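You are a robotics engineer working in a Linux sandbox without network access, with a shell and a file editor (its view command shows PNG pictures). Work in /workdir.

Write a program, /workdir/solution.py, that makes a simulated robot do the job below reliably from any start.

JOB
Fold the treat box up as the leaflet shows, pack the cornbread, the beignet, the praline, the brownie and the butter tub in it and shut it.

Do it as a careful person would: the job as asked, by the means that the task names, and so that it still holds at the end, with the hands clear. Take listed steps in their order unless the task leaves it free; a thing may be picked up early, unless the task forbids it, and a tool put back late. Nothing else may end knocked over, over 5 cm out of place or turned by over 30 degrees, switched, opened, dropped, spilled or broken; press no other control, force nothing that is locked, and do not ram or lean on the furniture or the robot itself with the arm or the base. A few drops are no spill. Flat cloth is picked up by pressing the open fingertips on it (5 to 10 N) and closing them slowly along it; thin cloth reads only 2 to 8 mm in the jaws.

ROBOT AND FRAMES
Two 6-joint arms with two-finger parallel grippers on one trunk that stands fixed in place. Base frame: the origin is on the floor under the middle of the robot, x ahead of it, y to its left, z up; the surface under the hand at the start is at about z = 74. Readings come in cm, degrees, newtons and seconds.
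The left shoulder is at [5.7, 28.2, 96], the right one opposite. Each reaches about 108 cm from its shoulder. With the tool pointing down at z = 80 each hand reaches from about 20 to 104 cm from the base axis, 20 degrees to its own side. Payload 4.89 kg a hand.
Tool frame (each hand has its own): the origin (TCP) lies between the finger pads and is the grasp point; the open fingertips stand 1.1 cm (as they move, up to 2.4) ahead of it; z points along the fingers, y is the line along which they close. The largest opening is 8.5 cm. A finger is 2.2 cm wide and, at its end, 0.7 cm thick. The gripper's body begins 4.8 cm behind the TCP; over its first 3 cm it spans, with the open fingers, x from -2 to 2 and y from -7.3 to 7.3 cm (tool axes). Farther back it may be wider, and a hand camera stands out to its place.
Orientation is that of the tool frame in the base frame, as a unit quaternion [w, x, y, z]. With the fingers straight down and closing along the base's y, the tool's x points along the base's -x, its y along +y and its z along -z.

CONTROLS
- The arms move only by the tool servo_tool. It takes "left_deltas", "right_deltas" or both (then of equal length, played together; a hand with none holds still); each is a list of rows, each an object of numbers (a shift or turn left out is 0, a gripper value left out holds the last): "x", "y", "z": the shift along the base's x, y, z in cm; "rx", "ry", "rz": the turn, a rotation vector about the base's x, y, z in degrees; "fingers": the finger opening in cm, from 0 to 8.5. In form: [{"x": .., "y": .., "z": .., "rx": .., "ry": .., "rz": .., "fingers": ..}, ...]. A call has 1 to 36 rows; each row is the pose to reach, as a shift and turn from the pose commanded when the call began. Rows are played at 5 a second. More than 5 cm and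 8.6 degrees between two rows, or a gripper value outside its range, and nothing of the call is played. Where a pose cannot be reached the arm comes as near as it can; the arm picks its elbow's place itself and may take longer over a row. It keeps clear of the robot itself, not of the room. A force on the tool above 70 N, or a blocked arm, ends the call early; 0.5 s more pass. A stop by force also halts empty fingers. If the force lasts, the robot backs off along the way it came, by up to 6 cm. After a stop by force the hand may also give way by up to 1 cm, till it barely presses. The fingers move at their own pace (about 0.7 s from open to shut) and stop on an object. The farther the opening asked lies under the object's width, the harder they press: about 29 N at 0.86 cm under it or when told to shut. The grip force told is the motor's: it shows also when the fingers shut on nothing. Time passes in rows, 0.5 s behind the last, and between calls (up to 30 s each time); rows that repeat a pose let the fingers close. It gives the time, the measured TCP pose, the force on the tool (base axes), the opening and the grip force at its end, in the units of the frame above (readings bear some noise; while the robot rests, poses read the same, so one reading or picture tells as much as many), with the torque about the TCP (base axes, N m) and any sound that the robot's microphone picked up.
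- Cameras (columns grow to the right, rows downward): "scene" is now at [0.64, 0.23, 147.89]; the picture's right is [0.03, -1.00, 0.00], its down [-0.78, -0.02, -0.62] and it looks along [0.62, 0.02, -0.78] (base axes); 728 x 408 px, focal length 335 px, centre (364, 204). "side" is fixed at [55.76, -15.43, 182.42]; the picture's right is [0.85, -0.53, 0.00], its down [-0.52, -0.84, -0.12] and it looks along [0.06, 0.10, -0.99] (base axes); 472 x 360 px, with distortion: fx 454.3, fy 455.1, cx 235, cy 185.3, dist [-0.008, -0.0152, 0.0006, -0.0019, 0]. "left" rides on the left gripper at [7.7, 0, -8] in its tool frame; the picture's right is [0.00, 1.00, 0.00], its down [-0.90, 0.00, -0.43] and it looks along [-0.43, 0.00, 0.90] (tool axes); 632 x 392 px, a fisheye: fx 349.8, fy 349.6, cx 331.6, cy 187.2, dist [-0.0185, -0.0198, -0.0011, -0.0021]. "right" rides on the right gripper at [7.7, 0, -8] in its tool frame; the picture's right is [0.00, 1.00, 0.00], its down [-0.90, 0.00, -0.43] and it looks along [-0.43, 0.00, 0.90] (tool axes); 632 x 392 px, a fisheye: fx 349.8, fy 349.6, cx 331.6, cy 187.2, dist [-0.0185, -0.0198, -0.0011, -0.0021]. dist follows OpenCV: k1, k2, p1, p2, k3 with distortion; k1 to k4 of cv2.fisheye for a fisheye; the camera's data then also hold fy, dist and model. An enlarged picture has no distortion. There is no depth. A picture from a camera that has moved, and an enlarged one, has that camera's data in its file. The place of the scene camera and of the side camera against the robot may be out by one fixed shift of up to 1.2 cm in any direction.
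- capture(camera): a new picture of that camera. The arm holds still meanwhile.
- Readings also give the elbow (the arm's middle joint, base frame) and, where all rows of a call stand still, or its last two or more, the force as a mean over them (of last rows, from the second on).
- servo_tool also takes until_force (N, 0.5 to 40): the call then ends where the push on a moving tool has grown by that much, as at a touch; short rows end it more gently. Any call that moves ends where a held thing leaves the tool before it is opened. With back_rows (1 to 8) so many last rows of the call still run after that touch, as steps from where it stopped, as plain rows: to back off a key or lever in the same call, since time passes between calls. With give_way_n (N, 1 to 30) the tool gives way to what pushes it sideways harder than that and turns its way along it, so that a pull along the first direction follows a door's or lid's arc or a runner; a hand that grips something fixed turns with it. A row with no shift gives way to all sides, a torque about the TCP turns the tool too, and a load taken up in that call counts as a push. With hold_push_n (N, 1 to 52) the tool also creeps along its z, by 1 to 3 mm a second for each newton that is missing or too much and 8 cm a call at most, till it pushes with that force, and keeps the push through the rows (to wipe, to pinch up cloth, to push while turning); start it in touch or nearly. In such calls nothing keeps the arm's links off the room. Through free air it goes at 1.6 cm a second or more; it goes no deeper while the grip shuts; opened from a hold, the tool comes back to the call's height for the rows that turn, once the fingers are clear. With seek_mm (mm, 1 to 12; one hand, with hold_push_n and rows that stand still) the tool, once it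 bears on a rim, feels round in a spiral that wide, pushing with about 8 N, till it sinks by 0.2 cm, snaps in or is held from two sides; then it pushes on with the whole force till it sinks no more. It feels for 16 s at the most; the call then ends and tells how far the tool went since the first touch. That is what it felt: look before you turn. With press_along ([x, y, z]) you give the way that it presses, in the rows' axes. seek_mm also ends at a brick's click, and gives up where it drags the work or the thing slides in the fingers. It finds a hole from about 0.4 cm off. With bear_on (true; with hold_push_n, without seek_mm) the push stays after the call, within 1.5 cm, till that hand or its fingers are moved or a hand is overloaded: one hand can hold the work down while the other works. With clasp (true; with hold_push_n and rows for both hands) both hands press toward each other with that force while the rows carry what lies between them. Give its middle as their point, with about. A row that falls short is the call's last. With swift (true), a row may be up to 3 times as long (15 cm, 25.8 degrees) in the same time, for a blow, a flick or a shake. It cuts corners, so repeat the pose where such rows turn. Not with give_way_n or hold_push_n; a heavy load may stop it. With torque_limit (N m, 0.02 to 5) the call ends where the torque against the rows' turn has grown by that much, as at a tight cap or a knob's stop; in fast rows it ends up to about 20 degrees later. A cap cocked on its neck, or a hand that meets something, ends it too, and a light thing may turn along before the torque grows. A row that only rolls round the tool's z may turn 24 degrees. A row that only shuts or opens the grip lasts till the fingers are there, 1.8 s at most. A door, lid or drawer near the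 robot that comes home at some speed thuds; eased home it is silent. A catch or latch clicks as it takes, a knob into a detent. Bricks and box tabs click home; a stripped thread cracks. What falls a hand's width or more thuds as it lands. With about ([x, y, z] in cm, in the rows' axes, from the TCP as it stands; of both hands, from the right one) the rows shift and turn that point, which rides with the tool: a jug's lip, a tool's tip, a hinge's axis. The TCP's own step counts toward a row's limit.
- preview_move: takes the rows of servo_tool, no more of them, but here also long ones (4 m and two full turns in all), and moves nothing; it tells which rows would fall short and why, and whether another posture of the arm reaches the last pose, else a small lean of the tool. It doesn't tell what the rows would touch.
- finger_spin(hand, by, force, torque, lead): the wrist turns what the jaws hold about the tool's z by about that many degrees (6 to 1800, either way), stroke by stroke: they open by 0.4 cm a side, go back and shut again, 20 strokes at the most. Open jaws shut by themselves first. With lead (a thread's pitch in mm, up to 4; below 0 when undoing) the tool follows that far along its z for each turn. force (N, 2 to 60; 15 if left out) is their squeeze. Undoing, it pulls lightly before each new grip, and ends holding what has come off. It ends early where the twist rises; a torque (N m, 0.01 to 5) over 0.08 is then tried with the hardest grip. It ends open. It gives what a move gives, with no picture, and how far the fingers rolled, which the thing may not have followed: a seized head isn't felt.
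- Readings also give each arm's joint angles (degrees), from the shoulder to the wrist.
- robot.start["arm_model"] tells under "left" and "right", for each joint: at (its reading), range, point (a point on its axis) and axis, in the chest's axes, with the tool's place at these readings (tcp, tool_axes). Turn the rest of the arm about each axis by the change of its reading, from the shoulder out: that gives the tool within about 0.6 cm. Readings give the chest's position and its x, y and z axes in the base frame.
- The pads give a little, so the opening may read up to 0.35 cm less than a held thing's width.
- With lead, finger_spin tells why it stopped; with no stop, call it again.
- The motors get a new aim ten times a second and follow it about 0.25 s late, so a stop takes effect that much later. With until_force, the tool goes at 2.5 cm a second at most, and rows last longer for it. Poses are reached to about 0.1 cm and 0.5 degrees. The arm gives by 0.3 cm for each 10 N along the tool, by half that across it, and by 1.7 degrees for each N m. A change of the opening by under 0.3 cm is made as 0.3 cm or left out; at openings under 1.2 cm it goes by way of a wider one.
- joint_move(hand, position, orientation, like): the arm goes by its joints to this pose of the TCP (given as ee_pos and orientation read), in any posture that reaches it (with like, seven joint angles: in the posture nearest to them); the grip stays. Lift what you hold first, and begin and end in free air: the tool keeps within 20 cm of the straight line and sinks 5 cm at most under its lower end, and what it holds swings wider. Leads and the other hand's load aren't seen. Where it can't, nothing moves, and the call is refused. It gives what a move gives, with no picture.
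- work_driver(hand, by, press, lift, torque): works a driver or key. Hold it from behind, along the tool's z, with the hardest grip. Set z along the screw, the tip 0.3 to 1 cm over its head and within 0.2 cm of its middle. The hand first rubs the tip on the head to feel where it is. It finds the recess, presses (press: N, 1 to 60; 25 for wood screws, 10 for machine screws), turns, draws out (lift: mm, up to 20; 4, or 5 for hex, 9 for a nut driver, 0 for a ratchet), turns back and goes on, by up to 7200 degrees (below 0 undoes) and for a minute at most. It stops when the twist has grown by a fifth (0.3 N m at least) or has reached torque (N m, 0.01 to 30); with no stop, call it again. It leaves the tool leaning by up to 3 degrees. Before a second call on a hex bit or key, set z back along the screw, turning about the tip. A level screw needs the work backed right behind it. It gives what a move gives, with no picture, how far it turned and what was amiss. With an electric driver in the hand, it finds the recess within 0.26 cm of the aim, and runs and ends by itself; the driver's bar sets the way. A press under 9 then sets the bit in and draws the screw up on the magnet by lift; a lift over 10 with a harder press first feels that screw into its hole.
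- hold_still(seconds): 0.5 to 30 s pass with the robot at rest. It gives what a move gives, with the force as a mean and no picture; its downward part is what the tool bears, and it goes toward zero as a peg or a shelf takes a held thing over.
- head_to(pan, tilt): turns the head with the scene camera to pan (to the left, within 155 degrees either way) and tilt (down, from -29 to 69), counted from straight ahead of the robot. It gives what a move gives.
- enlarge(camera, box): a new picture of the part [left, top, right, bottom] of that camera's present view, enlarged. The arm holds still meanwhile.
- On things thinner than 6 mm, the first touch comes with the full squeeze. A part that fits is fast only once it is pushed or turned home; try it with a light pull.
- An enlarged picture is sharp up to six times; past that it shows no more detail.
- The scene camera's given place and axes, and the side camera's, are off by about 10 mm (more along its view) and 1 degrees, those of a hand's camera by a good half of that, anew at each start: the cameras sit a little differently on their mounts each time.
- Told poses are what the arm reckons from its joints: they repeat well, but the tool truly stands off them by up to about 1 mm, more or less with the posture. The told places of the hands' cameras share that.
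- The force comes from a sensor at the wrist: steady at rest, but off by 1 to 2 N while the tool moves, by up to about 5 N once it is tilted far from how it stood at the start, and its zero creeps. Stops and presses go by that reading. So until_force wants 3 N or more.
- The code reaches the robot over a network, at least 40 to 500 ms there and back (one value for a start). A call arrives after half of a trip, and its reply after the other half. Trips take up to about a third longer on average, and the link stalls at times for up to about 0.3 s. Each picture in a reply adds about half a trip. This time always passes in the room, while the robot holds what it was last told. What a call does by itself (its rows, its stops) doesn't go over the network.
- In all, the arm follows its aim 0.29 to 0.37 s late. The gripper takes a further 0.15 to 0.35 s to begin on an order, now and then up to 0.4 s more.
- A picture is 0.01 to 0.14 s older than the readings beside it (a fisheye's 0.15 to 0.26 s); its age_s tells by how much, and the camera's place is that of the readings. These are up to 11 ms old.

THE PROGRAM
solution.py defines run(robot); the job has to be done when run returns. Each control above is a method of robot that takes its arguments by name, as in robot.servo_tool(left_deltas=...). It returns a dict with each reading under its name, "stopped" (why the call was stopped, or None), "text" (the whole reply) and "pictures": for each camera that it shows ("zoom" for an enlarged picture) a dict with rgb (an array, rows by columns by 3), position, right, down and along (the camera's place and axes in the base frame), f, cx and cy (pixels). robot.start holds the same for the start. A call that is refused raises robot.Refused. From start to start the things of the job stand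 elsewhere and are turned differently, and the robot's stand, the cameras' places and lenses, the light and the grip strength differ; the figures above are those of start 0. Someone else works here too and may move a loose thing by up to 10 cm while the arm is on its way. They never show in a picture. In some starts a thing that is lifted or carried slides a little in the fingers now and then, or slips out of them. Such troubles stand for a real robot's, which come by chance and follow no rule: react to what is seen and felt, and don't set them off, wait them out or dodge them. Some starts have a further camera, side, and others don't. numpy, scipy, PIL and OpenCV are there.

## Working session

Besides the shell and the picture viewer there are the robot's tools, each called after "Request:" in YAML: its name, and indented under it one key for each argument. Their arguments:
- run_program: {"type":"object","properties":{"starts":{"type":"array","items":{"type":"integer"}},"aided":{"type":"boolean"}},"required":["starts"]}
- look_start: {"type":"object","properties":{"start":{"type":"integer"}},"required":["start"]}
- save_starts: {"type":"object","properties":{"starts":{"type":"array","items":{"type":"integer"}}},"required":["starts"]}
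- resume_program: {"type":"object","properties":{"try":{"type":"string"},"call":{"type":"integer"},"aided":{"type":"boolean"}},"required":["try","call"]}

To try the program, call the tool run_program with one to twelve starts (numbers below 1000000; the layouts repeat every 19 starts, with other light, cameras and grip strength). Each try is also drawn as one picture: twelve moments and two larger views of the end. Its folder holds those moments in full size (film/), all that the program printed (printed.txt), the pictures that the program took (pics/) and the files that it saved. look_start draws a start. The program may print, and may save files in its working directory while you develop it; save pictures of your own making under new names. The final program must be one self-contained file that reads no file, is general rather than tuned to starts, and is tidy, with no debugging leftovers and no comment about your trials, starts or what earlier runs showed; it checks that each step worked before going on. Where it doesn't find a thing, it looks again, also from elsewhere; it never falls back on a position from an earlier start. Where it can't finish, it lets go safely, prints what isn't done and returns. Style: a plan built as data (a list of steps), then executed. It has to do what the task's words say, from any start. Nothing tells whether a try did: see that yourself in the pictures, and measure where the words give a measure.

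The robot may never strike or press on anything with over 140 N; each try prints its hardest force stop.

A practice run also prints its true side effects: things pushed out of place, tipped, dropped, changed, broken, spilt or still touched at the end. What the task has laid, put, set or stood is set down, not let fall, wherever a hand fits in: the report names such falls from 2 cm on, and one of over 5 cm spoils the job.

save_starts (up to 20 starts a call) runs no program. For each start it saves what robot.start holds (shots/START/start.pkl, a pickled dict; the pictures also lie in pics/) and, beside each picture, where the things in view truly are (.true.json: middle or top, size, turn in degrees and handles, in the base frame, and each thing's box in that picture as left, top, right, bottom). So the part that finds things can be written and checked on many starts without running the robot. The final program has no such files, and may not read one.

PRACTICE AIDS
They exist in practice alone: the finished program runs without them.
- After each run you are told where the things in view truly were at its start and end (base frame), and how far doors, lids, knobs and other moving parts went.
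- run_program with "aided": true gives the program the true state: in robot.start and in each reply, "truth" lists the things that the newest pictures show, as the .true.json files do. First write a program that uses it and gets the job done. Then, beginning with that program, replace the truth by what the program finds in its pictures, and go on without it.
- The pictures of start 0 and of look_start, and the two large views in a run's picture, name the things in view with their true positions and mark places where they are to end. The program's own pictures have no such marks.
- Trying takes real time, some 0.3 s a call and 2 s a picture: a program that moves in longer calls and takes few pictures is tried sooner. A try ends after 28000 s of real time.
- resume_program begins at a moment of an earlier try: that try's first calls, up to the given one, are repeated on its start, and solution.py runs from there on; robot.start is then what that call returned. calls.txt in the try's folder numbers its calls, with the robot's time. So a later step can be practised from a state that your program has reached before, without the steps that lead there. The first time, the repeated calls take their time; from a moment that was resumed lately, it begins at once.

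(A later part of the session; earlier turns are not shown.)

Request:
resume_program:
  try: "096_start191"
  call: 307

```text
start 191: the program ran to its end; ended at 724 s after 5 calls; force stops 0; side effects: none; picture: runs/099_start191/film.png
truly, at the start (base frame, cm): treat box middle [37.8, -20.0, 74.1], turned -152.0 degrees; cornbread middle [26.5, 19.6, 75.9], turned -82.0 degrees; treat box inside top [37.9, -20.1, 74.2], turned -152.0 degrees; beignet middle [27.7, 3.7, 76.0], turned -83.0 degrees; praline middle [35.0, 16.2, 75.7], turned -66.0 degrees; brownie middle [27.1, 11.6, 75.8], turned -92.0 degrees; butter tub middle [35.6, 8.2, 75.9], turned -86.0 degrees; box leaflet middle [52.8, 21.7, 87.3], turned -88.0 degrees; treat box left lid wing middle [56.5, -33.1, 74.1], turned to 0.0 degrees (shut 90.0, open 0.0); treat box left back ear middle [52.5, -23.6, 74.1], turned to 0.0 degrees (shut 90.0, open 0.0); treat box lid flap middle [51.6, -45.9, 74.1], turned to -0.0 degrees (shut 90.0, open 0.0); treat box lid middle [47.2, -37.6, 74.1], turned to 0.0 degrees (shut 90.0, open 0.0); treat box back wall middle [42.6, -28.9, 74.1], turned to 0.0 degrees (shut 90.0, open 0.0); treat box left side middle [47.8, -14.7, 74.1], turned to -0.0 degrees (shut 90.0, open 0.0); teal cutting board middle [31.1, 11.9, 74.4], turned -86.0 degrees; treat box right lid wing middle [38.2, -42.8, 74.1], turned to 0.0 degrees (shut 90.0, open 0.0)
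truly, at the end (base frame, cm): treat box middle [36.8, -14.1, 74.1], turned -170.0 degrees; treat box inside top [36.8, -14.2, 74.2], turned -170.0 degrees; beignet middle [27.7, 3.7, 76.0], turned -83.0 degrees; praline middle [35.0, 16.2, 75.7], turned -66.0 degrees; brownie middle [27.1, 11.6, 75.8], turned -92.0 degrees; butter tub middle [35.6, 8.2, 75.9], turned -86.0 degrees; treat box left lid wing middle [48.1, -32.7, 76.2], turned to 99.2 degrees (shut 90.0, open 0.0); treat box lid middle [40.2, -33.7, 74.1], turned to 0.0 degrees (shut 90.0, open 0.0); treat box lid flap middle [41.8, -43.0, 74.1], turned to 0.2 degrees (shut 90.0, open 0.0); treat box right lid wing middle [30.3, -35.8, 75.0], turned to 26.0 degrees (shut 90.0, open 0.0); treat box back wall middle [38.5, -24.1, 74.1], turned to -0.1 degrees (shut 90.0, open 0.0); treat box left back ear middle [43.6, -20.2, 76.7], turned to 89.1 degrees (shut 90.0, open 0.0); treat box right back ear middle [32.5, -22.2, 76.7], turned to 89.7 degrees (shut 90.0, open 0.0); treat box left side middle [45.2, -12.6, 76.8], turned to 91.3 degrees (shut 90.0, open 0.0); treat box right side middle [28.4, -15.5, 76.8], turned to 91.3 degrees (shut 90.0, open 0.0); treat box wall top middle [35.6, -6.9, 79.5], turned to 87.8 degrees (shut 90.0, open 0.0)
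truly, parts that move: treat box left lid wing turns from 90 (shut) to 0 (open) degrees: 0 at the start, 0 to 99.2 on the way, 99.2 at the end; treat box left back ear turns from 90 (shut) to 0 (open) degrees: 0 at the start, 0 to 89.1 on the way, 89.1 at the end; treat box lid flap turns from 90 (shut) to 0 (open) degrees: -0 at the start, -0 to 0.2 on the way, 0.2 at the end; treat box lid turns from 90 (shut) to 0 (open) degrees: 0 at the start, 0 to 0 on the way, 0 at the end; treat box back wall turns from 90 (shut) to 0 (open) degrees: 0 at the start, -0.1 to 0 on the way, -0.1 at the end; treat box left side turns from 90 (shut) to 0 (open) degrees: -0 at the start, -0 to 91.3 on the way, 91.3 at the end; treat box right lid wing turns from 90 (shut) to 0 (open) degrees: 0 at the start, 0 to 26 on the way, 26 at the end; treat box right back ear turns from 90 (shut) to 0 (open) degrees: 89.7 at the start, 89.7 to 89.7 on the way, 89.7 at the end
gap -1.56
4 ['every row is in reach']
-4 ['every row is in reach']
[(np.float64(-1.08), np.float64(-1.08), np.float64(-1.56)), (np.float64(0.43), np.float64(0.43), np.float64(-1.08)), (np.float64(2.48), np.float64(2.48), np.float64(0.43)), (np.float64(4.81), np.float64(4.81), np.float64(2.48))]
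['left hand would fall short: row 1, 2, 3, 4, 5, 6, 7, 8, 9, 10, 11, 12, 13, 14, 15 (row 1: the arm would meet the other arm; short by 3.6 cm and 0.0 degrees; another postu', 'right hand would fall short: row 14 (row 14: the arm would meet the other arm; short by 0.6 cm and 8.0 degrees; no clear posture reaches the last pose from here)']
4 ok
-4 ok
```

```bash
cd /workdir; wc -l src/*.py; cat src/e_steps.py
```

```text
  204 src/a_model.py
  216 src/b_arms.py
  287 src/c_vision.py
  244 src/d_job.py
  593 src/e_steps.py
  179 src/f_pack.py
   48 src/g_plan.py
 1771 total


# ---------------------------------------------------------------- the steps

class Step:
    """A step of the plan: attempt() acts, and review() looks at what came of it and tells whether it is done."""

    name = ""

    def attempt(self, job):
        raise NotImplementedError

    def review(self, job):
        raise NotImplementedError


class Survey(Step):
    name = "find the table, the cutting board and the blank"

    def __init__(self):
        self.glances, self.found = cycle([None, (-20, 55), (20, 55), (0, 45)]), False

    def attempt(self, job):
        glance = next(self.glances)
        if glance:
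            job.arms.play(rows_through({hand: [pose, raised(pose, 5)] for hand, pose in job.arms.told.items()}))
            job.robot.head_to(pan=glance[0], tilt=glance[1])
        scene = job.picture("scene")
        job.room = Room(find_table(scene))
        job.box = find_box(scene, job.room.table, {})
        pictures = []
        for hand, ends in (("right", (-20, 10)), ("left", (10, -20))):
            for y, turn, distances in ((ends[0], 0, (31, 25)), (ends[1], 0, (31, 25)), (-6, 80, (36, 30)), (ends[0], -80, (22, 26))):
                pictures += job.look(**{hand: views(hand, job.box.out((0, y, 0)), turn, distances)})
        first = pictures[0]
        box, _ = search([(first, first.card * 1.0 - first.blue)], card_faces({}), job.box, 8, range(-8, 9, 2))
        box = refine(first, first.border(first.warm, first.card, first.blue), card_faces({}), box)
        outline = Outline(pictures + [scene], job.room.table, box, {})
        job.box = outline.calibrate(box)
        job.room = Room(fit_table(pictures + [scene], job.room.table, job.box))
        job.board = find_board(scene, job.room.table)
        self.found = outline.match(job.box, {}) > 0.7

    def review(self, job):
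        return self.found


def pressing(job, spots, shapes=(), handicap=0.0):
    """Ways to press two fingertips on the flat card at one of these spots, clear of the card that stands or will."""
    ways, card = [], KDTree(job.card({}, *shapes))
    for spot, toward, (lean, flip) in product(spots, range(0, 360, 30), ((12, 0), (25, 0), (25, 180), (38, 180))):
        def at(frame, point=(*spot, CARD + 1.1 * sin(lean)), R=tool(toward + flip, toward, lean)):
            return frame.tip(point, R, 2.4)
        balls = hand_balls(at(job.box))
        room = (card.query(balls[:, :3])[0] - balls[:, 3]).min()
        if room > 0.55:
            ways.append(Way(at, [raised(at(job.box), 7), at(job.box)], handicap + max(1.3 - room, 0)))
    return ways


def gripping_front_wall(*frames):
    ways = []
    for lean, camera in product((0, 15, -15), (0, 180)):
        def at(frame, z=2.6, w=2.6, R=tool(camera, 180, lean)):
            return frame.tip((0, 7.22, z), R, w)
        ways.append(Way(at, [at(frame, z) for frame in frames for z in (9.6, 2.6)], abs(lean) / 40))
    return ways


class Slide(Step):
    """Slides the box to a place beside the cutting board where both arms have room for the folds that follow."""

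    def __init__(self, name, folds):
        self.name, self.folds, self.goal, self.slides = name, folds, None, 0

    def places(self, job):
        """Places where the box is on the table and clear of the board, the leaflet and the wall; the likeliest first."""
        table, corners = job.room.table, np.vstack(card_faces(job.angles))
        edge = min(table.into(job.board.out(BOARD[0]))[:, 1].min(), -18.5)
        choices = product(np.arange(11, 27, 1.5), range(-40, 41, 10), (4, 9))
        for depth, yaw, spare in sorted(choices, key=lambda c: 3 * abs(c[0] - 17.5) + abs(c[1]) + 3 * c[2]):
            inward, along, _ = Frame((depth, 0, 0), yaw).out(corners).T
            if inward.max() < 38 and inward[:4].min() > 1:
                yield moved(table, (depth, edge - along.max() - spare, yaw))

    def best_place(self, job, folds):
        """The place with the most room for these folds, or for the first ones where no place serves them all."""
        imagined, stages = copy(job), []
        for fold in folds:
            stages.append((fold, imagined.angles))
            imagined.angles = {**imagined.angles, **fold.outcome}
        best, best_room = job.box, -20.0
        for tried, place in enumerate(self.places(job)):
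            room = ENOUGH
            for index, (fold, angles) in enumerate(stages):
                imagined.box, imagined.angles = place, angles
                room = min(room, fold.stance(imagined).room)
                if room <= best_room:
                    stages.insert(0, stages.pop(index))
                    break
            else:
                best, best_room = place, room
            if best_room > 1.3 - 0.008 * tried:
                break
        return best if best_room > 0.2 or len(folds) == 1 else self.best_place(job, folds[:len(folds) // 2])

    def is_there(self, job):
        off = max(np.linalg.norm(job.box.origin - self.goal.origin) / 1.2, abs(wrap(job.box.yaw - self.goal.yaw)) / 3.5)
        return off < max(1, self.slides - 1)

    def attempt(self, job):
        self.goal = self.goal or self.best_place(job, self.folds)
        if not self.is_there(job):
            self.slides += 1
            (self.carry_by_wall if job.angles.get("wall top", 0) > 60 else self.drag)(job)

    def drag(self, job):
        """Both hands press on the card, far apart, so that it turns with them."""
        arms, front = job.arms, [(0, 10), (0, 4)] if job.angles.get("front wall", 0) < 10 else [(0, 0)]
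        ends = [[way._replace(poses=way.poses + [way.at(self.goal)]) for way in pressing(job, spots)]
                for spots in ([(0, -20), (0, -15)], front)]
        stance = job.best_stance(*ends)
        if stance.room < -0.5:
            raise NoWay("no room for both hands")
        ways = {stance.hand: stance.work, OTHER[stance.hand]: stance.hold}
        job.travel(**{hand: way.poses[0] for hand, way in ways.items()})
        job.confirm_box()
        for hand, way in ways.items():
            job.touch_down(hand, way.poses[1])
        push = dict(hold_push_n=10, press_along=[0, 0, -1])
        arms.play({hand: [arms.told[hand]] * 3 for hand in HANDS}, **push)
        change = vec(*job.box.into(self.goal.origin)[:2], wrap(self.goal.yaw - job.box.yaw))
        paths = {hand: [raised(way.at(moved(job.box, f * change)), (arms.told[hand].p - way.poses[1].p)[2])
                        for f in np.linspace(0, 1, 5)] for hand, way in ways.items()}
        arms.play(rows_through(paths, step=0.8, turn=2.5), **push)
        job.box = self.goal
        job.lift_hands(HANDS)

    def carry_by_wall(self, job):
        hand, way = job.best_hand(gripping_front_wall(job.box, self.goal))
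        job.travel_alone(hand, way.poses)
        job.confirm_box()
        job.arms.move(hand, [way.at(job.box), way.at(job.box, w=0.0)], step=2, dwell=4)
        job.arms.move(hand, [way.at(self.goal, w=0.0)], step=1.2, turn=3, dwell=1)
        job.box = self.goal
        job.arms.move(hand, [way.at(job.box)], dwell=4)
        job.arms.move(hand, [way.at(job.box, 9.6)], step=2)

    def review(self, job):
        job.inspect()
        return bool(self.goal) and self.is_there(job)


def pressing_front_wall(job, point=(0, 8.0, 5.45), lean=25):
    poses = [job.box.tip(point, tool(camera, 90, lean), 2.4) for camera in (90, -90)]
    return [Way(None, [raised(pose, 7), pose], 0) for pose in poses]


class Fold(Step):
    """A step in which one hand holds the box down and the other works on it.

    The outcome gives the angles at which creases are due to rest after it, and accepted their bounds.
    These widen a little each time that the work is done again, since the angles are not seen exactly.
    """

    outcome, accepted, shunned, worked = {}, {}, (), 0

    def stance(self, job):
        def doubt(way):
            return sum(np.linalg.norm(job.box.into(way.poses[1].p) - point) < 0.3 for point in self.shunned)
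        return job.best_stance(self.works(job), [way._replace(handicap=way.handicap + 2 * doubt(way)) for way in self.holds(job)])

    def attempt(self, job):
        stance = self.stance(job)
        if stance.room < 0.2:
            carry_out(job, Slide("make room", [self]))
            stance = self.stance(job)
        if stance.room < -0.5:
            raise NoWay("no room for both hands")
        job.travel(**{stance.hand: stance.work.poses[0], OTHER[stance.hand]: stance.hold.poses[0]})
        if job.hold_down(OTHER[stance.hand], stance.hold.poses[1]) > 0.5:
            self.shunned += (job.box.into(stance.hold.poses[1].p),)
            raise Trouble("the holding hand rests on something")
        job.confirm_box()
        self.work(job, stance.hand, stance.work.at)
        job.angles.update(self.outcome)
        self.worked += 1

    def review(self, job):
        job.inspect(list(self.outcome))
        slack = 3 * max(self.worked - 1, 0)
        return all(least - slack <= job.angles[name] <= most + slack for name, (least, most) in self.accepted.items())


class EdgeLift(Fold):
    """A fold that begins by lifting a flat panel with the friction of shut fingers on its free edge.

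    The poses are functions of (outward, height), counted from the panel's crease.
    The edge has to rise so high for the panel to stay ajar, and the lifted panel resists with so many newtons.
    """

    panel, length, rise, resists = "", 0.0, 0.0, 1.3

    def edge_pushes(self, job, offsets):
        """The fingers lean in over the card, so that their leading edge is the lowest; they straighten up as they go."""
        out = vec(*PANELS[self.panel].out, 0)
        inward = heading(-out)
        for offset, flip, last in product(offsets, (0, 180), (5, -8)):
            def at(outward, height, done=0.0, offset=offset, flip=flip, last=last):
                point = vec(*PANELS[self.panel].hinge, height) + offset * np.cross(Z, out) + outward * out
                return job.box.tip(point, tool(inward + flip, inward, 13 + (last - 13) * done), 0.0, (-1.1 if flip else 1.1, 0, 0))
            yield at, 0.3 * (last < 0)

    def feel_table(self, arms, hand, at):
        """Lowers the fingers outside the edge; returns the height at which they graze the table, and the idle force."""
        outside = self.length + 0.7
        arms.move(hand, [at(outside, 2), at(outside, 0.6)], dwell=2)
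        idle = arms.force(hand)
        for height in (0.05, -0.1, -0.25, -0.4):
            arms.move(hand, [at(outside, height)], step=0.15, dwell=3)
            push = (arms.force(hand) - idle)[2]
            if push > 2:
                return height + 0.03 * (push - 0.8), idle
        return -0.3, idle

    def bear_on_edge(self, arms, hand, at, height, idle, force):
        """Creeps up to the edge till the fingers bear on it with this force; returns how far out they are then."""
        edge = self.length
        arms.move(hand, [at(edge + 0.6, height), at(edge, height)], step=0.3, dwell=2)
        while edge > self.length - 1.2:
            felt = arms.force(hand) - idle
            push = felt @ (at(1, 0).p - at(0, 0).p) - 0.4 * max(felt[2], 0)
            if push > force:
                return edge
            edge -= np.clip((force + 1.5 - push) * 0.04, 0.08, 0.3)
            arms.move(hand, [at(edge, height)], dwell=2)
        return None

    def pry(self, arms, hand, at, height, idle, force):
        """Lifts the edge so far that the panel stays ajar, and tells whether the fingers kept hold of it."""
        length, edge = self.length, self.bear_on_edge(arms, hand, at, height, idle, force)
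        if edge is None:
            raise Trouble("the card's edge is not where it was seen")

        def lifted(share, outward):
            rise = share * self.rise
            return at(edge + outward - length + np.sqrt(length ** 2 - rise ** 2), height + rise)

        arms.move(hand, [lifted(share, -0.06) for share in (0.04, 0.08, 0.14, 0.22, 0.32, 0.46, 0.62, 0.8, 0.9, 1)], dwell=2)
        held = np.linalg.norm(arms.force(hand) - idle) > 1.3
        back = [lifted(share, 0.14) for share in (0.88, 0.73, 0.6, 0.48, 0.48)]
        arms.move(hand, back + [at(length + 0.6, up) for up in (0.45 * self.rise, 0.9, height + 0.2)])
        return held

    def lift(self, arms, hand, at, path, ajar):
        """Pries the panel up unless it is ajar, then leads its edge along a path from where it lay."""
        length = self.length
        if ajar:
            return arms.move(hand, [at(length + 0.7, 0.6)] + [at(length - 0.3 + out, up - 0.4) for out, up in path])
        for force in (6.5, 8, 9.5, 9.5):
            height, idle = self.feel_table(arms, hand, at)
            if self.pry(arms, hand, at, height, idle, force):
                edge = self.bear_on_edge(arms, hand, at, height + 0.2, idle, 6) or length - 0.3
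                arms.move(hand, [at(edge + out, up - 0.4) for out, up in path], dwell=2)
                if np.linalg.norm(arms.force(hand) - idle) > self.resists:
                    return
                arms.move(hand, [raised(arms.told[hand], 1), at(length + 0.7, 4)])
        raise Trouble("the card's edge slips off the fingers")


class Crease(EdgeLift):
    """Lifts a flat panel and pushes it over well past where it is to stay, since it springs back."""

    def __init__(self, panel, length, final, accepted, offsets, spots):
        self.name = f"fold up the {panel}"
        self.panel, self.length, self.final, self.offsets, self.spots = panel, length, final, offsets, spots
        self.rise = 1.15 * np.sqrt(length)
        self.outcome = {panel: 0.57 * final, **{name: -20 for name in PANELS if "ear" in name and PANELS[name].parent == panel}}
        self.accepted = {panel: accepted}

    def over(self, at, angles):
        radius = 0.76 * self.length
        return [at(radius * cos(a) + 0.09 * sin(a), 0.1 + radius * sin(a) - 0.09 * cos(a), min(1, (a - 55) / 70)) for a in angles]

    def works(self, job):
        return [Way(at, [at(self.length + 0.8, 8), at(self.length + 0.8, 0), *self.over(at, (90, self.final))], handicap)
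                for at, handicap in self.edge_pushes(job, self.offsets)]

    def holds(self, job):
        return pressing(job, self.spots, [{self.panel: angle} for angle in (100, 125, self.final)])

    def work(self, job, hand, at):
        arms, length, final = job.arms, self.length, self.final
        arc = [(length * (cos(a) - 1), length * sin(a)) for a in (10, 16, 23, 31, 39, 47, 55)]
        self.lift(arms, hand, at, arc, job.angles.get(self.panel, 0) > 18)
        arms.move(hand, self.over(at, [*np.arange(72, final - 18, 12), *np.linspace(final - 14, final, 5)]), dwell=2)
        arms.wait(5)
        arms.move(hand, self.over(at, (0.79 * final, 0.58 * final)) + [at(length * cos(0.56 * final) + 0.7, length + 2.5, 0.6)])


def fold_side(side):
    inward = -2 if side == "far" else 2
    return Crease(f"{side} side", WALL, 162, (78, 125), (-4.5, 4.5, 0), [(inward, -4), (inward, 4)])


def fold_wing(side):
    inward = -2 if side == "far" else 2
    return Crease(f"{side} wing", 4.8, 170, (88, 125), (0, -2, 2), [(inward, y) for y in (-17, -20, -23)])


def fold_flap():
    return Crease("flap", 4.6, 108, (48, 80), (0, -4, 4), [(0, y) for y in (-15, -17, -19)])


class FoldEar(Fold):
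    """Takes an ear loosely between the fingers, holds it nearly flat against its side and sets the side upright."""

    def __init__(self, side, end):
        self.panel = panel = f"{side} {end} ear"
        self.name = f"fold in the {panel}"
        self.sx, self.sy = (1 if side == "far" else -1), (1 if end == "front" else -1)
        self.outcome, self.accepted = {panel: 88, f"{side} side": 90}, {panel: (55, 125), f"{side} side": (75, 110)}
        self.sweep = [{panel: angle} for angle in (-30, 20, 60, 100, 130)]

    def first(self, job):
        return job.angles[self.panel] if job.angles[self.panel] > 5 else -10

    def works(self, job):
        """The fingers rise as they go, which keeps the ear's lower edge from dragging."""
        ways = []
        for flip, lean in product((0, 180), (0, 6)):
            def at(angle, up=0.0, w=0.7 + 0.045 * lean, flip=flip, lean=lean):
                ear = vec(-self.sx * sin(angle), self.sy * cos(angle), 0)
                return job.box.tip(vec(8.6 * self.sx, 7.23 * self.sy, np.interp(angle, (5, 80), (1.9, 3.4)) + up) + 4.7 * ear,
                                   tool(heading(ear) + flip, heading(-self.sx * X), lean), w)
            poses = [at(self.first(job), 7, 5), at(self.first(job), 0, 5), *map(at, range(10, 161, 25)), self.beside(job, at, 4.2)]
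            ways.append(Way(at, poses, lean / 12))
        return ways

    def beside(self, job, at, z, x=None):
        """A pose outside the side wall; without x it is clear of the wall, however that leans."""
        x = x or 11.3 + WALL * cos(min(job.angles[PANELS[self.panel].parent], 90))
        return job.box.tip((self.sx * x, 5.5 * self.sy, z), job.box.R.T @ at(88).R, 1.5)

    def holds(self, job):
        sx, sy = self.sx, self.sy
        choices = {0.0: [(0, -3 * sy), (-3 * sx, -2 * sy), (-4 * sx, 0)], 0.2: [(0, -11 * sy), (-5 * sx, 11 * sy)],
                   0.4: [(-4 * sx, 16 * sy)]}
        return [way for handicap, spots in choices.items() for way in pressing(job, spots, self.sweep, handicap)]

    def work(self, job, hand, at):
        arms, first = job.arms, self.first(job)
        arms.move(hand, [at(first, 3, 5), at(first, 0, 5), at(first)], dwell=4)
        arms.move(hand, [at(a) for a in np.arange(160, first, -7.5)[::-1]], dwell=2)
        arms.wait(6)
        arms.move(hand, [at(152), at(145)] + [at(a, 0, 1.5) for a in np.linspace(137, 90, 7)], dwell=1)
        arms.move(hand, [at(90, 2, 1.5), at(90, 4.5, 1.5)], dwell=1)
        arms.move(hand, [self.beside(job, at, z) for z in (7.5, 4.2)], dwell=1)
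        arms.move(hand, [self.beside(job, at, 4.2, 9.62)], step=0.5, dwell=2)
        arms.move(hand, [self.beside(job, at, z, 10.6) for z in (4.4, 9)])


def pressing_base(job):
    return pressing(job, [(0, -4), (0, -3), (0, -2)])


class RaiseFront(EdgeLift):
    """Lifts the front strip by its end and pushes it up, so that it stays standing."""

    name, panel, length, rise, resists = "fold up the front wall", "inner wall", 5.22, 3.35, 0.0
    outcome, accepted = {"front wall": 48, "wall top": 14, "inner wall": 12}, {"front wall": (30, 100)}

    @staticmethod
    def curl_point(wall, curl, along):
        """(y, z) of the point of the inner wall's outer face that lies so far from its crease."""
        top = min(0.78 * curl, 90)
        return folded("inner wall", (0, 13.35 + along, 0), {"front wall": wall, "wall top": top, "inner wall": curl - top})[1:]

    def pushes(self, at):
        return [at(*self.curl_point(wall, curl, 4.1) - (13.35, 0), (wall - 40) / 40) for wall, curl in ((48, 62), (62, 60), (75, 58))]

    def works(self, job):
        return [Way(at, [at(6, 8), at(6, 0), *self.pushes(at)], handicap) for at, handicap in self.edge_pushes(job, (0,))]

    def holds(self, job):
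        return pressing_base(job)

    def work(self, job, hand, at):
        path = [self.curl_point(wall, curl, 5.22) - (18.57, 0.2)
                for wall, curl in ((0, 12), (2, 17), (5, 23), (10, 30), (15, 39), (21, 47), (28, 54), (36, 60))]
        self.lift(job.arms, hand, at, path, job.angles.get("front wall", 0) > 8)
        job.arms.move(hand, self.pushes(at), step=1, dwell=5)
        job.arms.move(hand, [at(2.5, 8.5, 0.8), at(4, 13, 0.8)])


class TuckFront(Fold):
    """Rolls the inner wall over the ears with one finger, pinches it against the front wall and draws it down."""

    name = "roll the inner wall over the ears"
    outcome, accepted = {"front wall": 90, "wall top": 90, "inner wall": 90}, {"front wall": (80, 100)}
    # (y of the inner finger, height, opening)
    PUSH = [(18, 7, 4.6), (13.5, 7.6, 4.6), (10, 8.4, 4.6), (7, 8.6, 4.6)]
    ROLL = [(5.2, 7.8, 4.6), (4.3, 6.6, 4.5), (4, 5.6, 4.3), (4, 4.8, 3.9), (4.1, 3.3, 3.6)]
    PINCH = [(4.5, 2.2, 3.15), (5.0, 1.6, 2.6), (5.5, 1.6, 2.1), (6.0, 1.7, 1.6), (6.5, 1.85, 1.1), (7.22, 2.0, 0)]

    def __init__(self):
        self.pinched = False

    def works(self, job):
        ways = []
        for camera, aside in product((0, 180), (0, -10, 10)):
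            def at(y, z, w, camera=camera, aside=aside):
                return job.box.tip((0, y + w / 2, z), tool(camera, 0, aside), w)
            ways.append(Way(at, [at(18, 14, 4.6)] + [at(*p) for p in self.PUSH[::3] + self.ROLL[2:3] + self.PINCH[-1:]], abs(aside) / 40))
        return ways

    def holds(self, job):
        return pressing_base(job)

    def work(self, job, hand, at):
        arms = job.arms
        arms.move(hand, [at(*p) for p in self.PUSH], step=1.5)
        arms.move(hand, [at(*p) for p in self.ROLL], step=0.4)
        for p in self.PINCH:
            arms.move(hand, [at(*p)], step=0.4, dwell=2)
            if arms.force(hand)[2] > 15:
                break
        arms.move(hand, [arms.told[hand]], dwell=5)
        self.pinched = arms.pose(hand).w < 1.0
        if self.pinched:
            arms.move(hand, [at(7.22, 1.2, 0)], step=0.3, dwell=1)
            arms.move(hand, [at(6.42, 1.2, 1.6)], dwell=4)
        arms.move(hand, [at(5.9, 2, 2.6)], dwell=4)
        arms.move(hand, [at(5.9, 9, 2.6)], step=2)

    def review(self, job):
        return super().review(job) and self.pinched


class LockFront(Step):
    """Presses on the front wall till the inner wall's two tabs have clicked into their slots."""

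    name = "press the tabs home"

    def __init__(self):
        self.pressed = False

    def draw_down(self, job):
        """Draws the inner wall down and outward by friction, which brings the tabs over their slots."""
        hand, way = job.best_hand(gripping_front_wall(job.box))
        job.travel_alone(hand, way.poses)
        for _ in range(2):
            job.arms.move(hand, [way.at(job.box, 2.4, w) for w in (2.6, 0.0)], step=2, dwell=4)
            job.arms.move(hand, [way.at(job.box, 1.5, 0.0)], step=0.3, dwell=1)
            job.arms.move(hand, [way.at(job.box, 1.5, 1.6)], dwell=4)
        job.arms.move(hand, [way.at(job.box, 9.6)], step=2)

    def attempt(self, job):
        if self.pressed:
            self.draw_down(job)
        for x in (0, 4.7, -4.7) if self.pressed else (0,):
            if job.arms.clicks < 2:
                hand, way = job.best_hand(pressing_front_wall(job, (x, 7.2, 5.65), 8))
                job.travel_alone(hand, way.poses)
                job.hold_down(hand, way.poses[1], 12)
                for force in (16, 20, 25):
                    if job.arms.clicks < 2:
                        job.arms.move(hand, [job.arms.told[hand]], dwell=5, hold_push_n=force, press_along=[0, 0, -1])
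                job.let_go()
        self.pressed = True

    def review(self, job):
        job.inspect()
        return job.arms.clicks >= 2


class LiftLid(Fold):
    """Takes the lid by its upright flap and bends it up, so that it stays off the table."""

    name = "lift the lid off the table"
    outcome = {"back wall": 12, "lid": 15}
    # (back wall, lid, flap)
    SHAPES = [(0, 0, 64), (1, 8, 65), (3, 16, 66), (7, 23, 67), (14, 28, 68), (26, 31, 68)]

    def works(self, job):
        ways = []
        for camera in (0, 180):
            def at(wall, lid, flap, w=0.0, along=1.8, camera=camera):
                point = folded("flap", (0, -27.07 - along, CARD / 2), {"back wall": wall, "lid": lid, "flap": flap})
                return job.box.tip(point, tool(camera, 90, wall + lid + flap - 90), w)
            ways.append(Way(at, [at(*self.lies(job), 3.5, 9)] + [at(*shape) for shape in self.SHAPES[::2] + self.SHAPES[-1:]], 0))
        return ways

    @staticmethod
    def lies(job):
        return job.angles.get("back wall", 0), job.angles.get("lid", 0), 64

    def holds(self, job):
        return pressing_front_wall(job)

    def work(self, job, hand, at):
        arms, first = job.arms, self.lies(job)
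        arms.move(hand, [at(*first, 3.5), at(*first)], step=2, dwell=5)
        arms.move(hand, [at(*shape) for shape in self.SHAPES if sum(shape) > sum(first) + 4], step=1.5, dwell=10)
        arms.move(hand, [at(12, 17, 64), at(12, 17, 64, 3.5)], step=2, dwell=4)
        arms.move(hand, [at(12, 17, 64, 3.5, 9)], step=2)

    def review(self, job):
        return super().review(job) and folded("lid", (0, -27.07, 0), job.angles)[2] > 2.8


class RaiseLid(Fold):
    """Pushes the lid on from behind with shut fingers till the back wall stands."""

    name = "fold up the back wall"
    outcome, accepted = {"back wall": 45, "lid": 25}, {"back wall": (28, 100)}
    # (back wall, lid, how far from the lid's end the fingers touch it)
    PATH = [(15, 17, 4.5), (28, 18, 4), (42, 19, 3.5), (58, 20, 3), (74, 21, 3), (90, 27, 3), (90, 38, 3), (90, 48, 3)]

    def works(self, job):
        ways = []
        for camera, lean in product((-90, 0, 180), (30, 20)):
            def at(wall, lid, inside=3.0, off=0.0, camera=camera, lean=lean):
                corner = folded("lid", (0, -27.07, 0), {"back wall": wall, "lid": lid})
                slope = max(wall + lid, 90 - lean)
                point = corner + inside * vec(0, cos(slope), -sin(slope)) - off * vec(0, sin(slope), cos(slope))
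                return job.box.tip(point, tool(camera, -90, lean), 0.0, tool(camera).T @ Y * (1.1, 0.7, 0))
            ways.append(Way(at, [at(8, 12, -8, 4), at(8, 12, 3.6, 1.5)] + [at(*p) for p in self.PATH[1::2]], (30 - lean) / 30))
        return ways

    def holds(self, job):
        return pressing_front_wall(job)

    def work(self, job, hand, at):
        arms = job.arms
        arms.move(hand, [at(8, 12, 3.6, 1.5)], step=2)
        arms.move(hand, [at(*p) for p in self.PATH], step=1.5, dwell=1)
        arms.wait(5)
        arms.move(hand, [at(88, 32), at(65, 28), at(45, 22), at(35, 18, 3, 1), at(35, 18, -6, 2)], step=2)


class ShutLid(Fold):
    """One open hand pushes the lid over and backs the box; the other bends the flap in and presses the lid home."""

    name = "shut the lid"
    outcome = {"back wall": 88, "lid": 91, "flap": 88, "far wing": 92, "near wing": 92}
    accepted = {"back wall": (80, 100), "flap": (70, 125), "far wing": (55, 125), "near wing": (55, 125)}
    # (back wall, lid) and (lid, flap)
    OVER = [(35, 22, 5), (45, 26), (60, 28), (75, 30), (90, 33), (90, 42), (90, 50)]
    TUCK = [(62, 66), (63, 78), (64, 90), (66, 102), (71, 105), (76, 105)]

    @staticmethod
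    def on_flap(job, lid, flap, off=0.0):
        point = folded("flap", (0, -27.07 - 2.9, -off), {"back wall": 90, "lid": lid, "flap": flap})
        return job.box.tip(point, tool(90, 90, 15), 0.0, (-1.1, 0, 0))

    @staticmethod
    def on_lid(job, lid, off=0.0):
        point = folded("lid", (0, -12.87 - 11.5, -off), {"back wall": 90, "lid": lid})
        return job.box.tip(point, tool(90, 90, 15), 0.0, (1.1 if lid > 75 else 0, 0, 0))

    def works(self, job):
        ways = []
        for camera in (0, 180):
            def at(wall, lid, back=0.0, camera=camera):
                point = folded("lid", (0, -12.87 - 7.7, 0), {"back wall": wall, "lid": lid}) - back * Y
                return job.box.tip(point, tool(camera, -90, 38), 8.5, tool(camera).T @ Y * 4.25)
            ways.append(Way(at, [raised(at(35, 22, 7), 12)] + [at(*shape) for shape in self.OVER[::2] + [(90, 58)]], 0))
        return ways

    def holds(self, job):
        way = pressing_front_wall(job)[0]
        return [way._replace(poses=way.poses + [self.on_flap(job, 58, 60, 2), self.on_lid(job, 74, 2), self.on_lid(job, 90)])]

    def work(self, job, hand, at):
        arms, helper = job.arms, OTHER[hand]
        arms.move(hand, [at(*shape) for shape in self.OVER], step=2, dwell=1)
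        job.holder = None
        arms.move(helper, [raised(arms.told[helper], 1.5), self.on_flap(job, 70, 40, 3)], step=1.5, dwell=2)
        arms.take_as_told(helper)
        arms.move(hand, [at(90, 58, -0.3)], step=0.6, dwell=1)
        arms.move(helper, [self.on_flap(job, 58, 60, 2), self.on_flap(job, 58, 62)], step=1.5)
        for shape in self.TUCK:
            arms.move(helper, [self.on_flap(job, *shape)], step=0.4, dwell=1)
        clear = [self.on_flap(job, 76, 105, 1.5), raised(self.on_flap(job, 76, 105, 2), 5), self.on_lid(job, 74, 2)]
        arms.move(helper, clear, step=1.5, dwell=1)
        arms.move(helper, [self.on_lid(job, lid) for lid in (76, 83, 90.5)], step=0.5, dwell=1)
        arms.wait(4)
        arms.move(helper, [self.on_lid(job, 90, off) for off in (2, 12)])
        arms.move(hand, [at(90, 58, 2), raised(at(90, 58, 4), 10)])

    def review(self, job):
        return super().review(job) and job.angles["back wall"] + job.angles["lid"] > 173
```

```bash
cd /workdir; cat src/b_arms.py
```

```text
# ---------------------------------------------------------------- the arms

JOINT_LIMITS = vec((-165, -90, 10, -60, 15, -170), (165, 107, 158, 268, 165, 170))
# The balls that the robot keeps apart: the link that they lie on, how far along it, and their radius.
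LINK_BALLS = vec(*((link, along, radius) for link, (first, last, count, radius) in enumerate((
    (4.2, 13.5, 3, 9.6), (4, 39.4, 9, 6.2), (-2.3, 11.1, 4, 7.4), (1, 39, 10, 6.2), (0, 8.5, 3, 7.2), (-3.1, 10.2, 6, 4.5),
    (-3.3, 11, 6, 4.4))) for along in np.linspace(first, last, count)))
BODY_BALLS = [(0, 0, -7.6, 3.0), (-3.4, 0, -10.5, 2.7), (5, 0, -10.8, 2.0), (8.2, 0, -10.3, 2.6)]
FINGER_BALLS, HAND_BALLS = 6, 14


def arm_joints(hand, pose):
    """The joint angles at a pose, and where the links begin and point; None where it is out of reach."""
    mirror = vec(1, -1 if hand == "left" else 1, 1)
    shoulder = vec(6, -42, 96)
    along, across = mirror * pose.R[:, 2], mirror * pose.R[:, 0]
    wrist = mirror * pose.p - 24.21 * along
    away = np.hypot(*(wrist - shoulder)[:2])
    if away <= 14:
        return None
    q1 = np.radians(heading(wrist - shoulder)) - np.arcsin(13.4 / away)
    ahead, aside = vec(np.cos(q1), np.sin(q1), 0), vec(-np.sin(q1), np.cos(q1), 0)
    roll = np.arcsin(np.clip(-along @ aside, -0.999, 0.999))
    up = -(along + np.sin(roll) * aside)
    pitch = np.arctan2(up @ ahead, up[2])
    link = np.cos(pitch) * ahead - np.sin(pitch) * Z
    bend = wrist - 10 * link
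    far, high = (bend - shoulder) @ ahead, (bend - shoulder)[2]
    fold = (far ** 2 + high ** 2 - 42.5 ** 2 - 39.2 ** 2) / (2 * 42.5 * 39.2)
    if abs(fold) > 1:
        return None
    q3 = np.arccos(fold)
    q2 = np.arctan2(far, high) - np.arctan2(39.2 * np.sin(q3), 42.5 + 39.2 * fold)
    q6 = np.arctan2(link @ np.cross(along, across), -link @ across)
    elbow = shoulder + 0.7 * aside + 42.5 * (np.sin(q2) * ahead + np.cos(q2) * Z)
    starts = [shoulder, shoulder + 13.8 * aside, elbow + 13.1 * aside, elbow - 1.6 * aside, bend - 12.7 * aside, bend, wrist]
    ways = [aside, (elbow - shoulder - 0.7 * aside) / 42.5, -aside, (bend - 12.7 * aside - elbow) / 39.2, aside, link, along]
    return np.degrees([q1, q2, q3, q2 + q3 - pitch, roll + np.pi / 2, q6]), np.array([starts, ways]) * mirror


def arm_balls(hand, pose):
    """Balls (x, y, z, radius) that cover an arm, its fingers first, or None where it cannot take the pose."""
    found = arm_joints(hand, pose)
    if found is None or (found[0] < JOINT_LIMITS[0]).any() or (found[0] > JOINT_LIMITS[1]).any():
        return None
    half, tip = pose.w / 2, tip_length(pose.w)
    balls = [(0, s * (half + 0.45), tip - h, 1.1) for h in (1.1, 2.4, 3.7) for s in (1, -1)]
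    balls += [(0, s * (half + 1.4), tip - 5.6, 1.9) for s in (1, -1)]
    balls += [(0, s * (4.5 + 0.2 * half), -6.4, 1.9) for s in (1, -1)]
    balls = vec(*balls, *BODY_BALLS)
    balls[:, :3] = balls[:, :3] @ pose.R.T + pose.p
    starts, ways = found[1][:, LINK_BALLS[:, 0].astype(int)]
    return np.vstack([balls, np.column_stack([starts + LINK_BALLS[:, 1:2] * ways, LINK_BALLS[:, 2]])])


def hand_balls(pose):
    """Smaller balls that follow the fingers and their linkage closely, and those of the gripper's body."""
    half, tip = pose.w / 2, tip_length(pose.w)
    joint, knuckle, crank = (half + 0.77, tip - 4.45), (half + 2.57, tip - 5.1), (5.55 + 0.17 * half, -6.35 - 0.56 * half)
    balls = [(x, s * y, z, radius) for a, b, wide, radius in (
        ((half + 0.38, tip - 0.4), (half + 0.38, tip - 3.7), 0.7, 0.45), ((half + 0.9, tip - 2.4), joint, 0.8, 0.6),
        (joint, knuckle, 0.8, 0.6), (joint, (1.32, -7.75), 1.4, 0.6), (knuckle, crank, 0.6, 0.6), (crank, (3.06, -8.35), 0.6, 0.7))
        for y, z in np.linspace(a, b, 5) for x in (wide, -wide) for s in (1, -1)]
    balls = vec(*balls, *BODY_BALLS)
    return np.c_[balls[:, :3] @ pose.R.T + pose.p, balls[:, 3]]


def gap(a, b):
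    """The room between two sets of balls; the second may be bare points."""
    return (cdist(a[:, :3], b[:, :3]) - a[:, 3:] - (b[:, 3] if b.shape[1] > 3 else 0)).min()


def between(hand, a, b, step, turn):
    """Poses from a to b in even rows; the hand spins the way that its last joint allows."""
    def tilt_and_spin(pose):
        axis = np.cross(Z, -pose.R[:, 2])
        tilt = axis * np.degrees(np.arccos(np.clip(-pose.R[2, 2], -1, 1))) / max(np.linalg.norm(axis), 1e-9)
        spin = heading(-(turned(-tilt) @ pose.R)[:, 0])
        found = arm_joints(hand, pose)
        if found is not None:
            joints = (found[0][0] - found[0][5]) * (-1 if hand == "left" else 1)
            spin = joints + wrap(spin - joints)
        return tilt + spin * Z

    first, last = tilt_and_spin(a), tilt_and_spin(b)
    count = max(1, int(np.ceil(max(np.linalg.norm(b.p - a.p) / step, np.linalg.norm(last - first) / turn) - 1e-6)))

    def at(f):
        now = first + f * (last - first)
        return Pose(a.p + f * (b.p - a.p), turned(now * (1, 1, 0)) @ turned(now * Z) @ DOWN, a.w + f * (b.w - a.w))
    return at, count


def rows_through(paths, step=4.5, turn=7.8):
    """Rows that lead each hand through its poses, the hands keeping pace with each other."""
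    rows = {hand: [] for hand in paths}
    for i in range(1, max(map(len, paths.values()))):
        legs = {hand: between(hand, path[min(i - 1, len(path) - 1)], path[min(i, len(path) - 1)], step, turn)
                for hand, path in paths.items()}
        count = max(n for _, n in legs.values())
        for hand, (at, _) in legs.items():
            rows[hand] += [at(k / count) for k in range(1, count + 1)]
    return rows


def nearest_on(poses, point):
    """The pose on the line through these poses that is nearest to a point."""
    found = []
    for a, b in zip(poses, poses[1:]):
        leg = b.p - a.p
        found.append(b._replace(p=a.p + leg * np.clip((point - a.p) @ leg / max(leg @ leg, 1e-9), 0, 1)))
    return min(found, key=lambda pose: np.linalg.norm(pose.p - point))


class Room:
    """The fixed things. The table's frame has x inward from its front edge and y = 0 at the leaflet's middle."""

    def __init__(self, table):
        self.table = table

    def clearance(self, balls):
        """How far an arm is from the room and from the robot's own stand and shoulder."""
        if balls is None:
            return -20.0
        depth, along, height = self.table.into(balls[:, :3]).T
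        radius = np.minimum(balls[:, 3], 6.5)

        def outside(*beyond):
            beyond = np.array(beyond)
            return np.linalg.norm(np.maximum(beyond, 0), axis=0) + np.minimum(beyond.max(0), 0) - radius

        slope = ((22.4 - depth) * 26.5 + height * 16.6) / np.hypot(26.5, 16.6)
        gaps = [outside(39.0 - depth, height - 14.4), outside(45 - depth, -22 - along), outside(53 - depth),
                outside(slope, height - 26.7, np.abs(along) - 21.2),
                outside(depth - 21, np.abs(along + 7) - 12.5, height - 3.4)[FINGER_BALLS:],
                outside(height)[FINGER_BALLS:], outside(balls[:, 0] - 15, balls[:, 2] - 82)]
        return min(*(g.min() for g in gaps), gap(balls[:HAND_BALLS], balls[HAND_BALLS:HAND_BALLS + 5]))


class Arms:
    """Moves the two arms and keeps track of what they were told."""

    def __init__(self, robot):
        self.robot, self.reply = robot, robot.start
        self.told = {hand: self.pose(hand) for hand in HANDS}
        self.carrying, self.clicks = False, 0

    def take_in(self, reply):
        self.reply = reply
        self.clicks += sum(line.count("click") for line in reply["text"].splitlines() if "heard" in line)

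    def pose(self, hand):
        w, x, y, z = self.reply[hand + "_orientation"]
        return Pose(vec(*self.reply[hand + "_ee_pos"]), Rotation.from_quat([x, y, z, w]).as_matrix(),
                    float(np.clip(self.reply[hand + "_grip_width"], 0, 8.5)))

    def force(self, hand):
        return vec(*self.reply.get(hand + "_mean force", self.reply[hand + "_wrist_force"]))

    def squeeze(self, hand):
        return np.mean([reply[hand + "_finger_force"] for reply in (self.reply, self.wait(0.5), self.wait(0.5))])

    def take_as_told(self, hand):
        """After pressing, the pose that was told is not known exactly; in free air it is where the hand is."""
        self.told[hand] = self.pose(hand)._replace(w=self.told[hand].w)

    def play(self, rows, **asked):
        """Plays rows of poses and tells whether a touch that was asked for ended them."""
        for first in range(0, max(map(len, rows.values())), 36):
            options = dict(asked)
            chunk = {hand: poses[first:first + 36] for hand, poses in rows.items()}
            for hand, poses in chunk.items():
                told = self.told[hand]
                options[hand + "_deltas"] = [
                    dict(zip(("x", "y", "z", "rx", "ry", "rz", "fingers"),
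                             map(float, np.r_[pose.p - told.p, rotvec_of(pose.R @ told.R.T), np.clip(pose.w, 0, 8.5)])))
                    for pose in poses]
            self.take_in(self.robot.servo_tool(**options))
            text, stopped = self.reply["text"], self.reply["stopped"]
            fell_short = "out of reach" in text
            touched = bool(stopped) and "as much as was asked" in text
            for hand, poses in chunk.items():
                if touched:
                    self.told[hand] = nearest_on([self.told[hand]] + poses, self.pose(hand).p)
                elif stopped or fell_short or "hold_push_n" in options:
                    self.told[hand] = self.pose(hand)._replace(w=poses[-1].w)
                else:
                    self.told[hand] = poses[-1]
            if touched:
                return True
            if stopped and "left the tool" in stopped and not self.carrying:
                row = int(re.search(r"row (\d+)", stopped).group(1))
                return self.play({hand: poses[min(first + row, len(poses)) - 1:] for hand, poses in rows.items()}, **asked)
            if stopped or fell_short:
                raise Trouble(f"a move ended early ({stopped or 'out of reach'})")
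        return False

    def move(self, hand, poses, step=4.5, turn=7.8, dwell=0, **options):
        rows = rows_through({hand: [self.told[hand]] + list(poses)}, step, turn)[hand]
        return self.play({hand: rows + rows[-1:] * dwell}, **options)

    def lower(self, hand, pose, step, force):
        """Lowers a hand toward a pose and tells whether it met something. The force is believed only at rest."""
        idle, height = self.force(hand)[2], np.inf
        while self.move(hand, [pose], step=step, dwell=1, until_force=force):
            self.wait(0.5)
            if self.force(hand)[2] - idle > 1.5 or height - self.pose(hand).p[2] < 0.06:
                return True
            height = self.pose(hand).p[2]
        return False

    def wait(self, seconds):
        self.take_in(self.robot.hold_still(seconds=seconds))
        return self.reply
```

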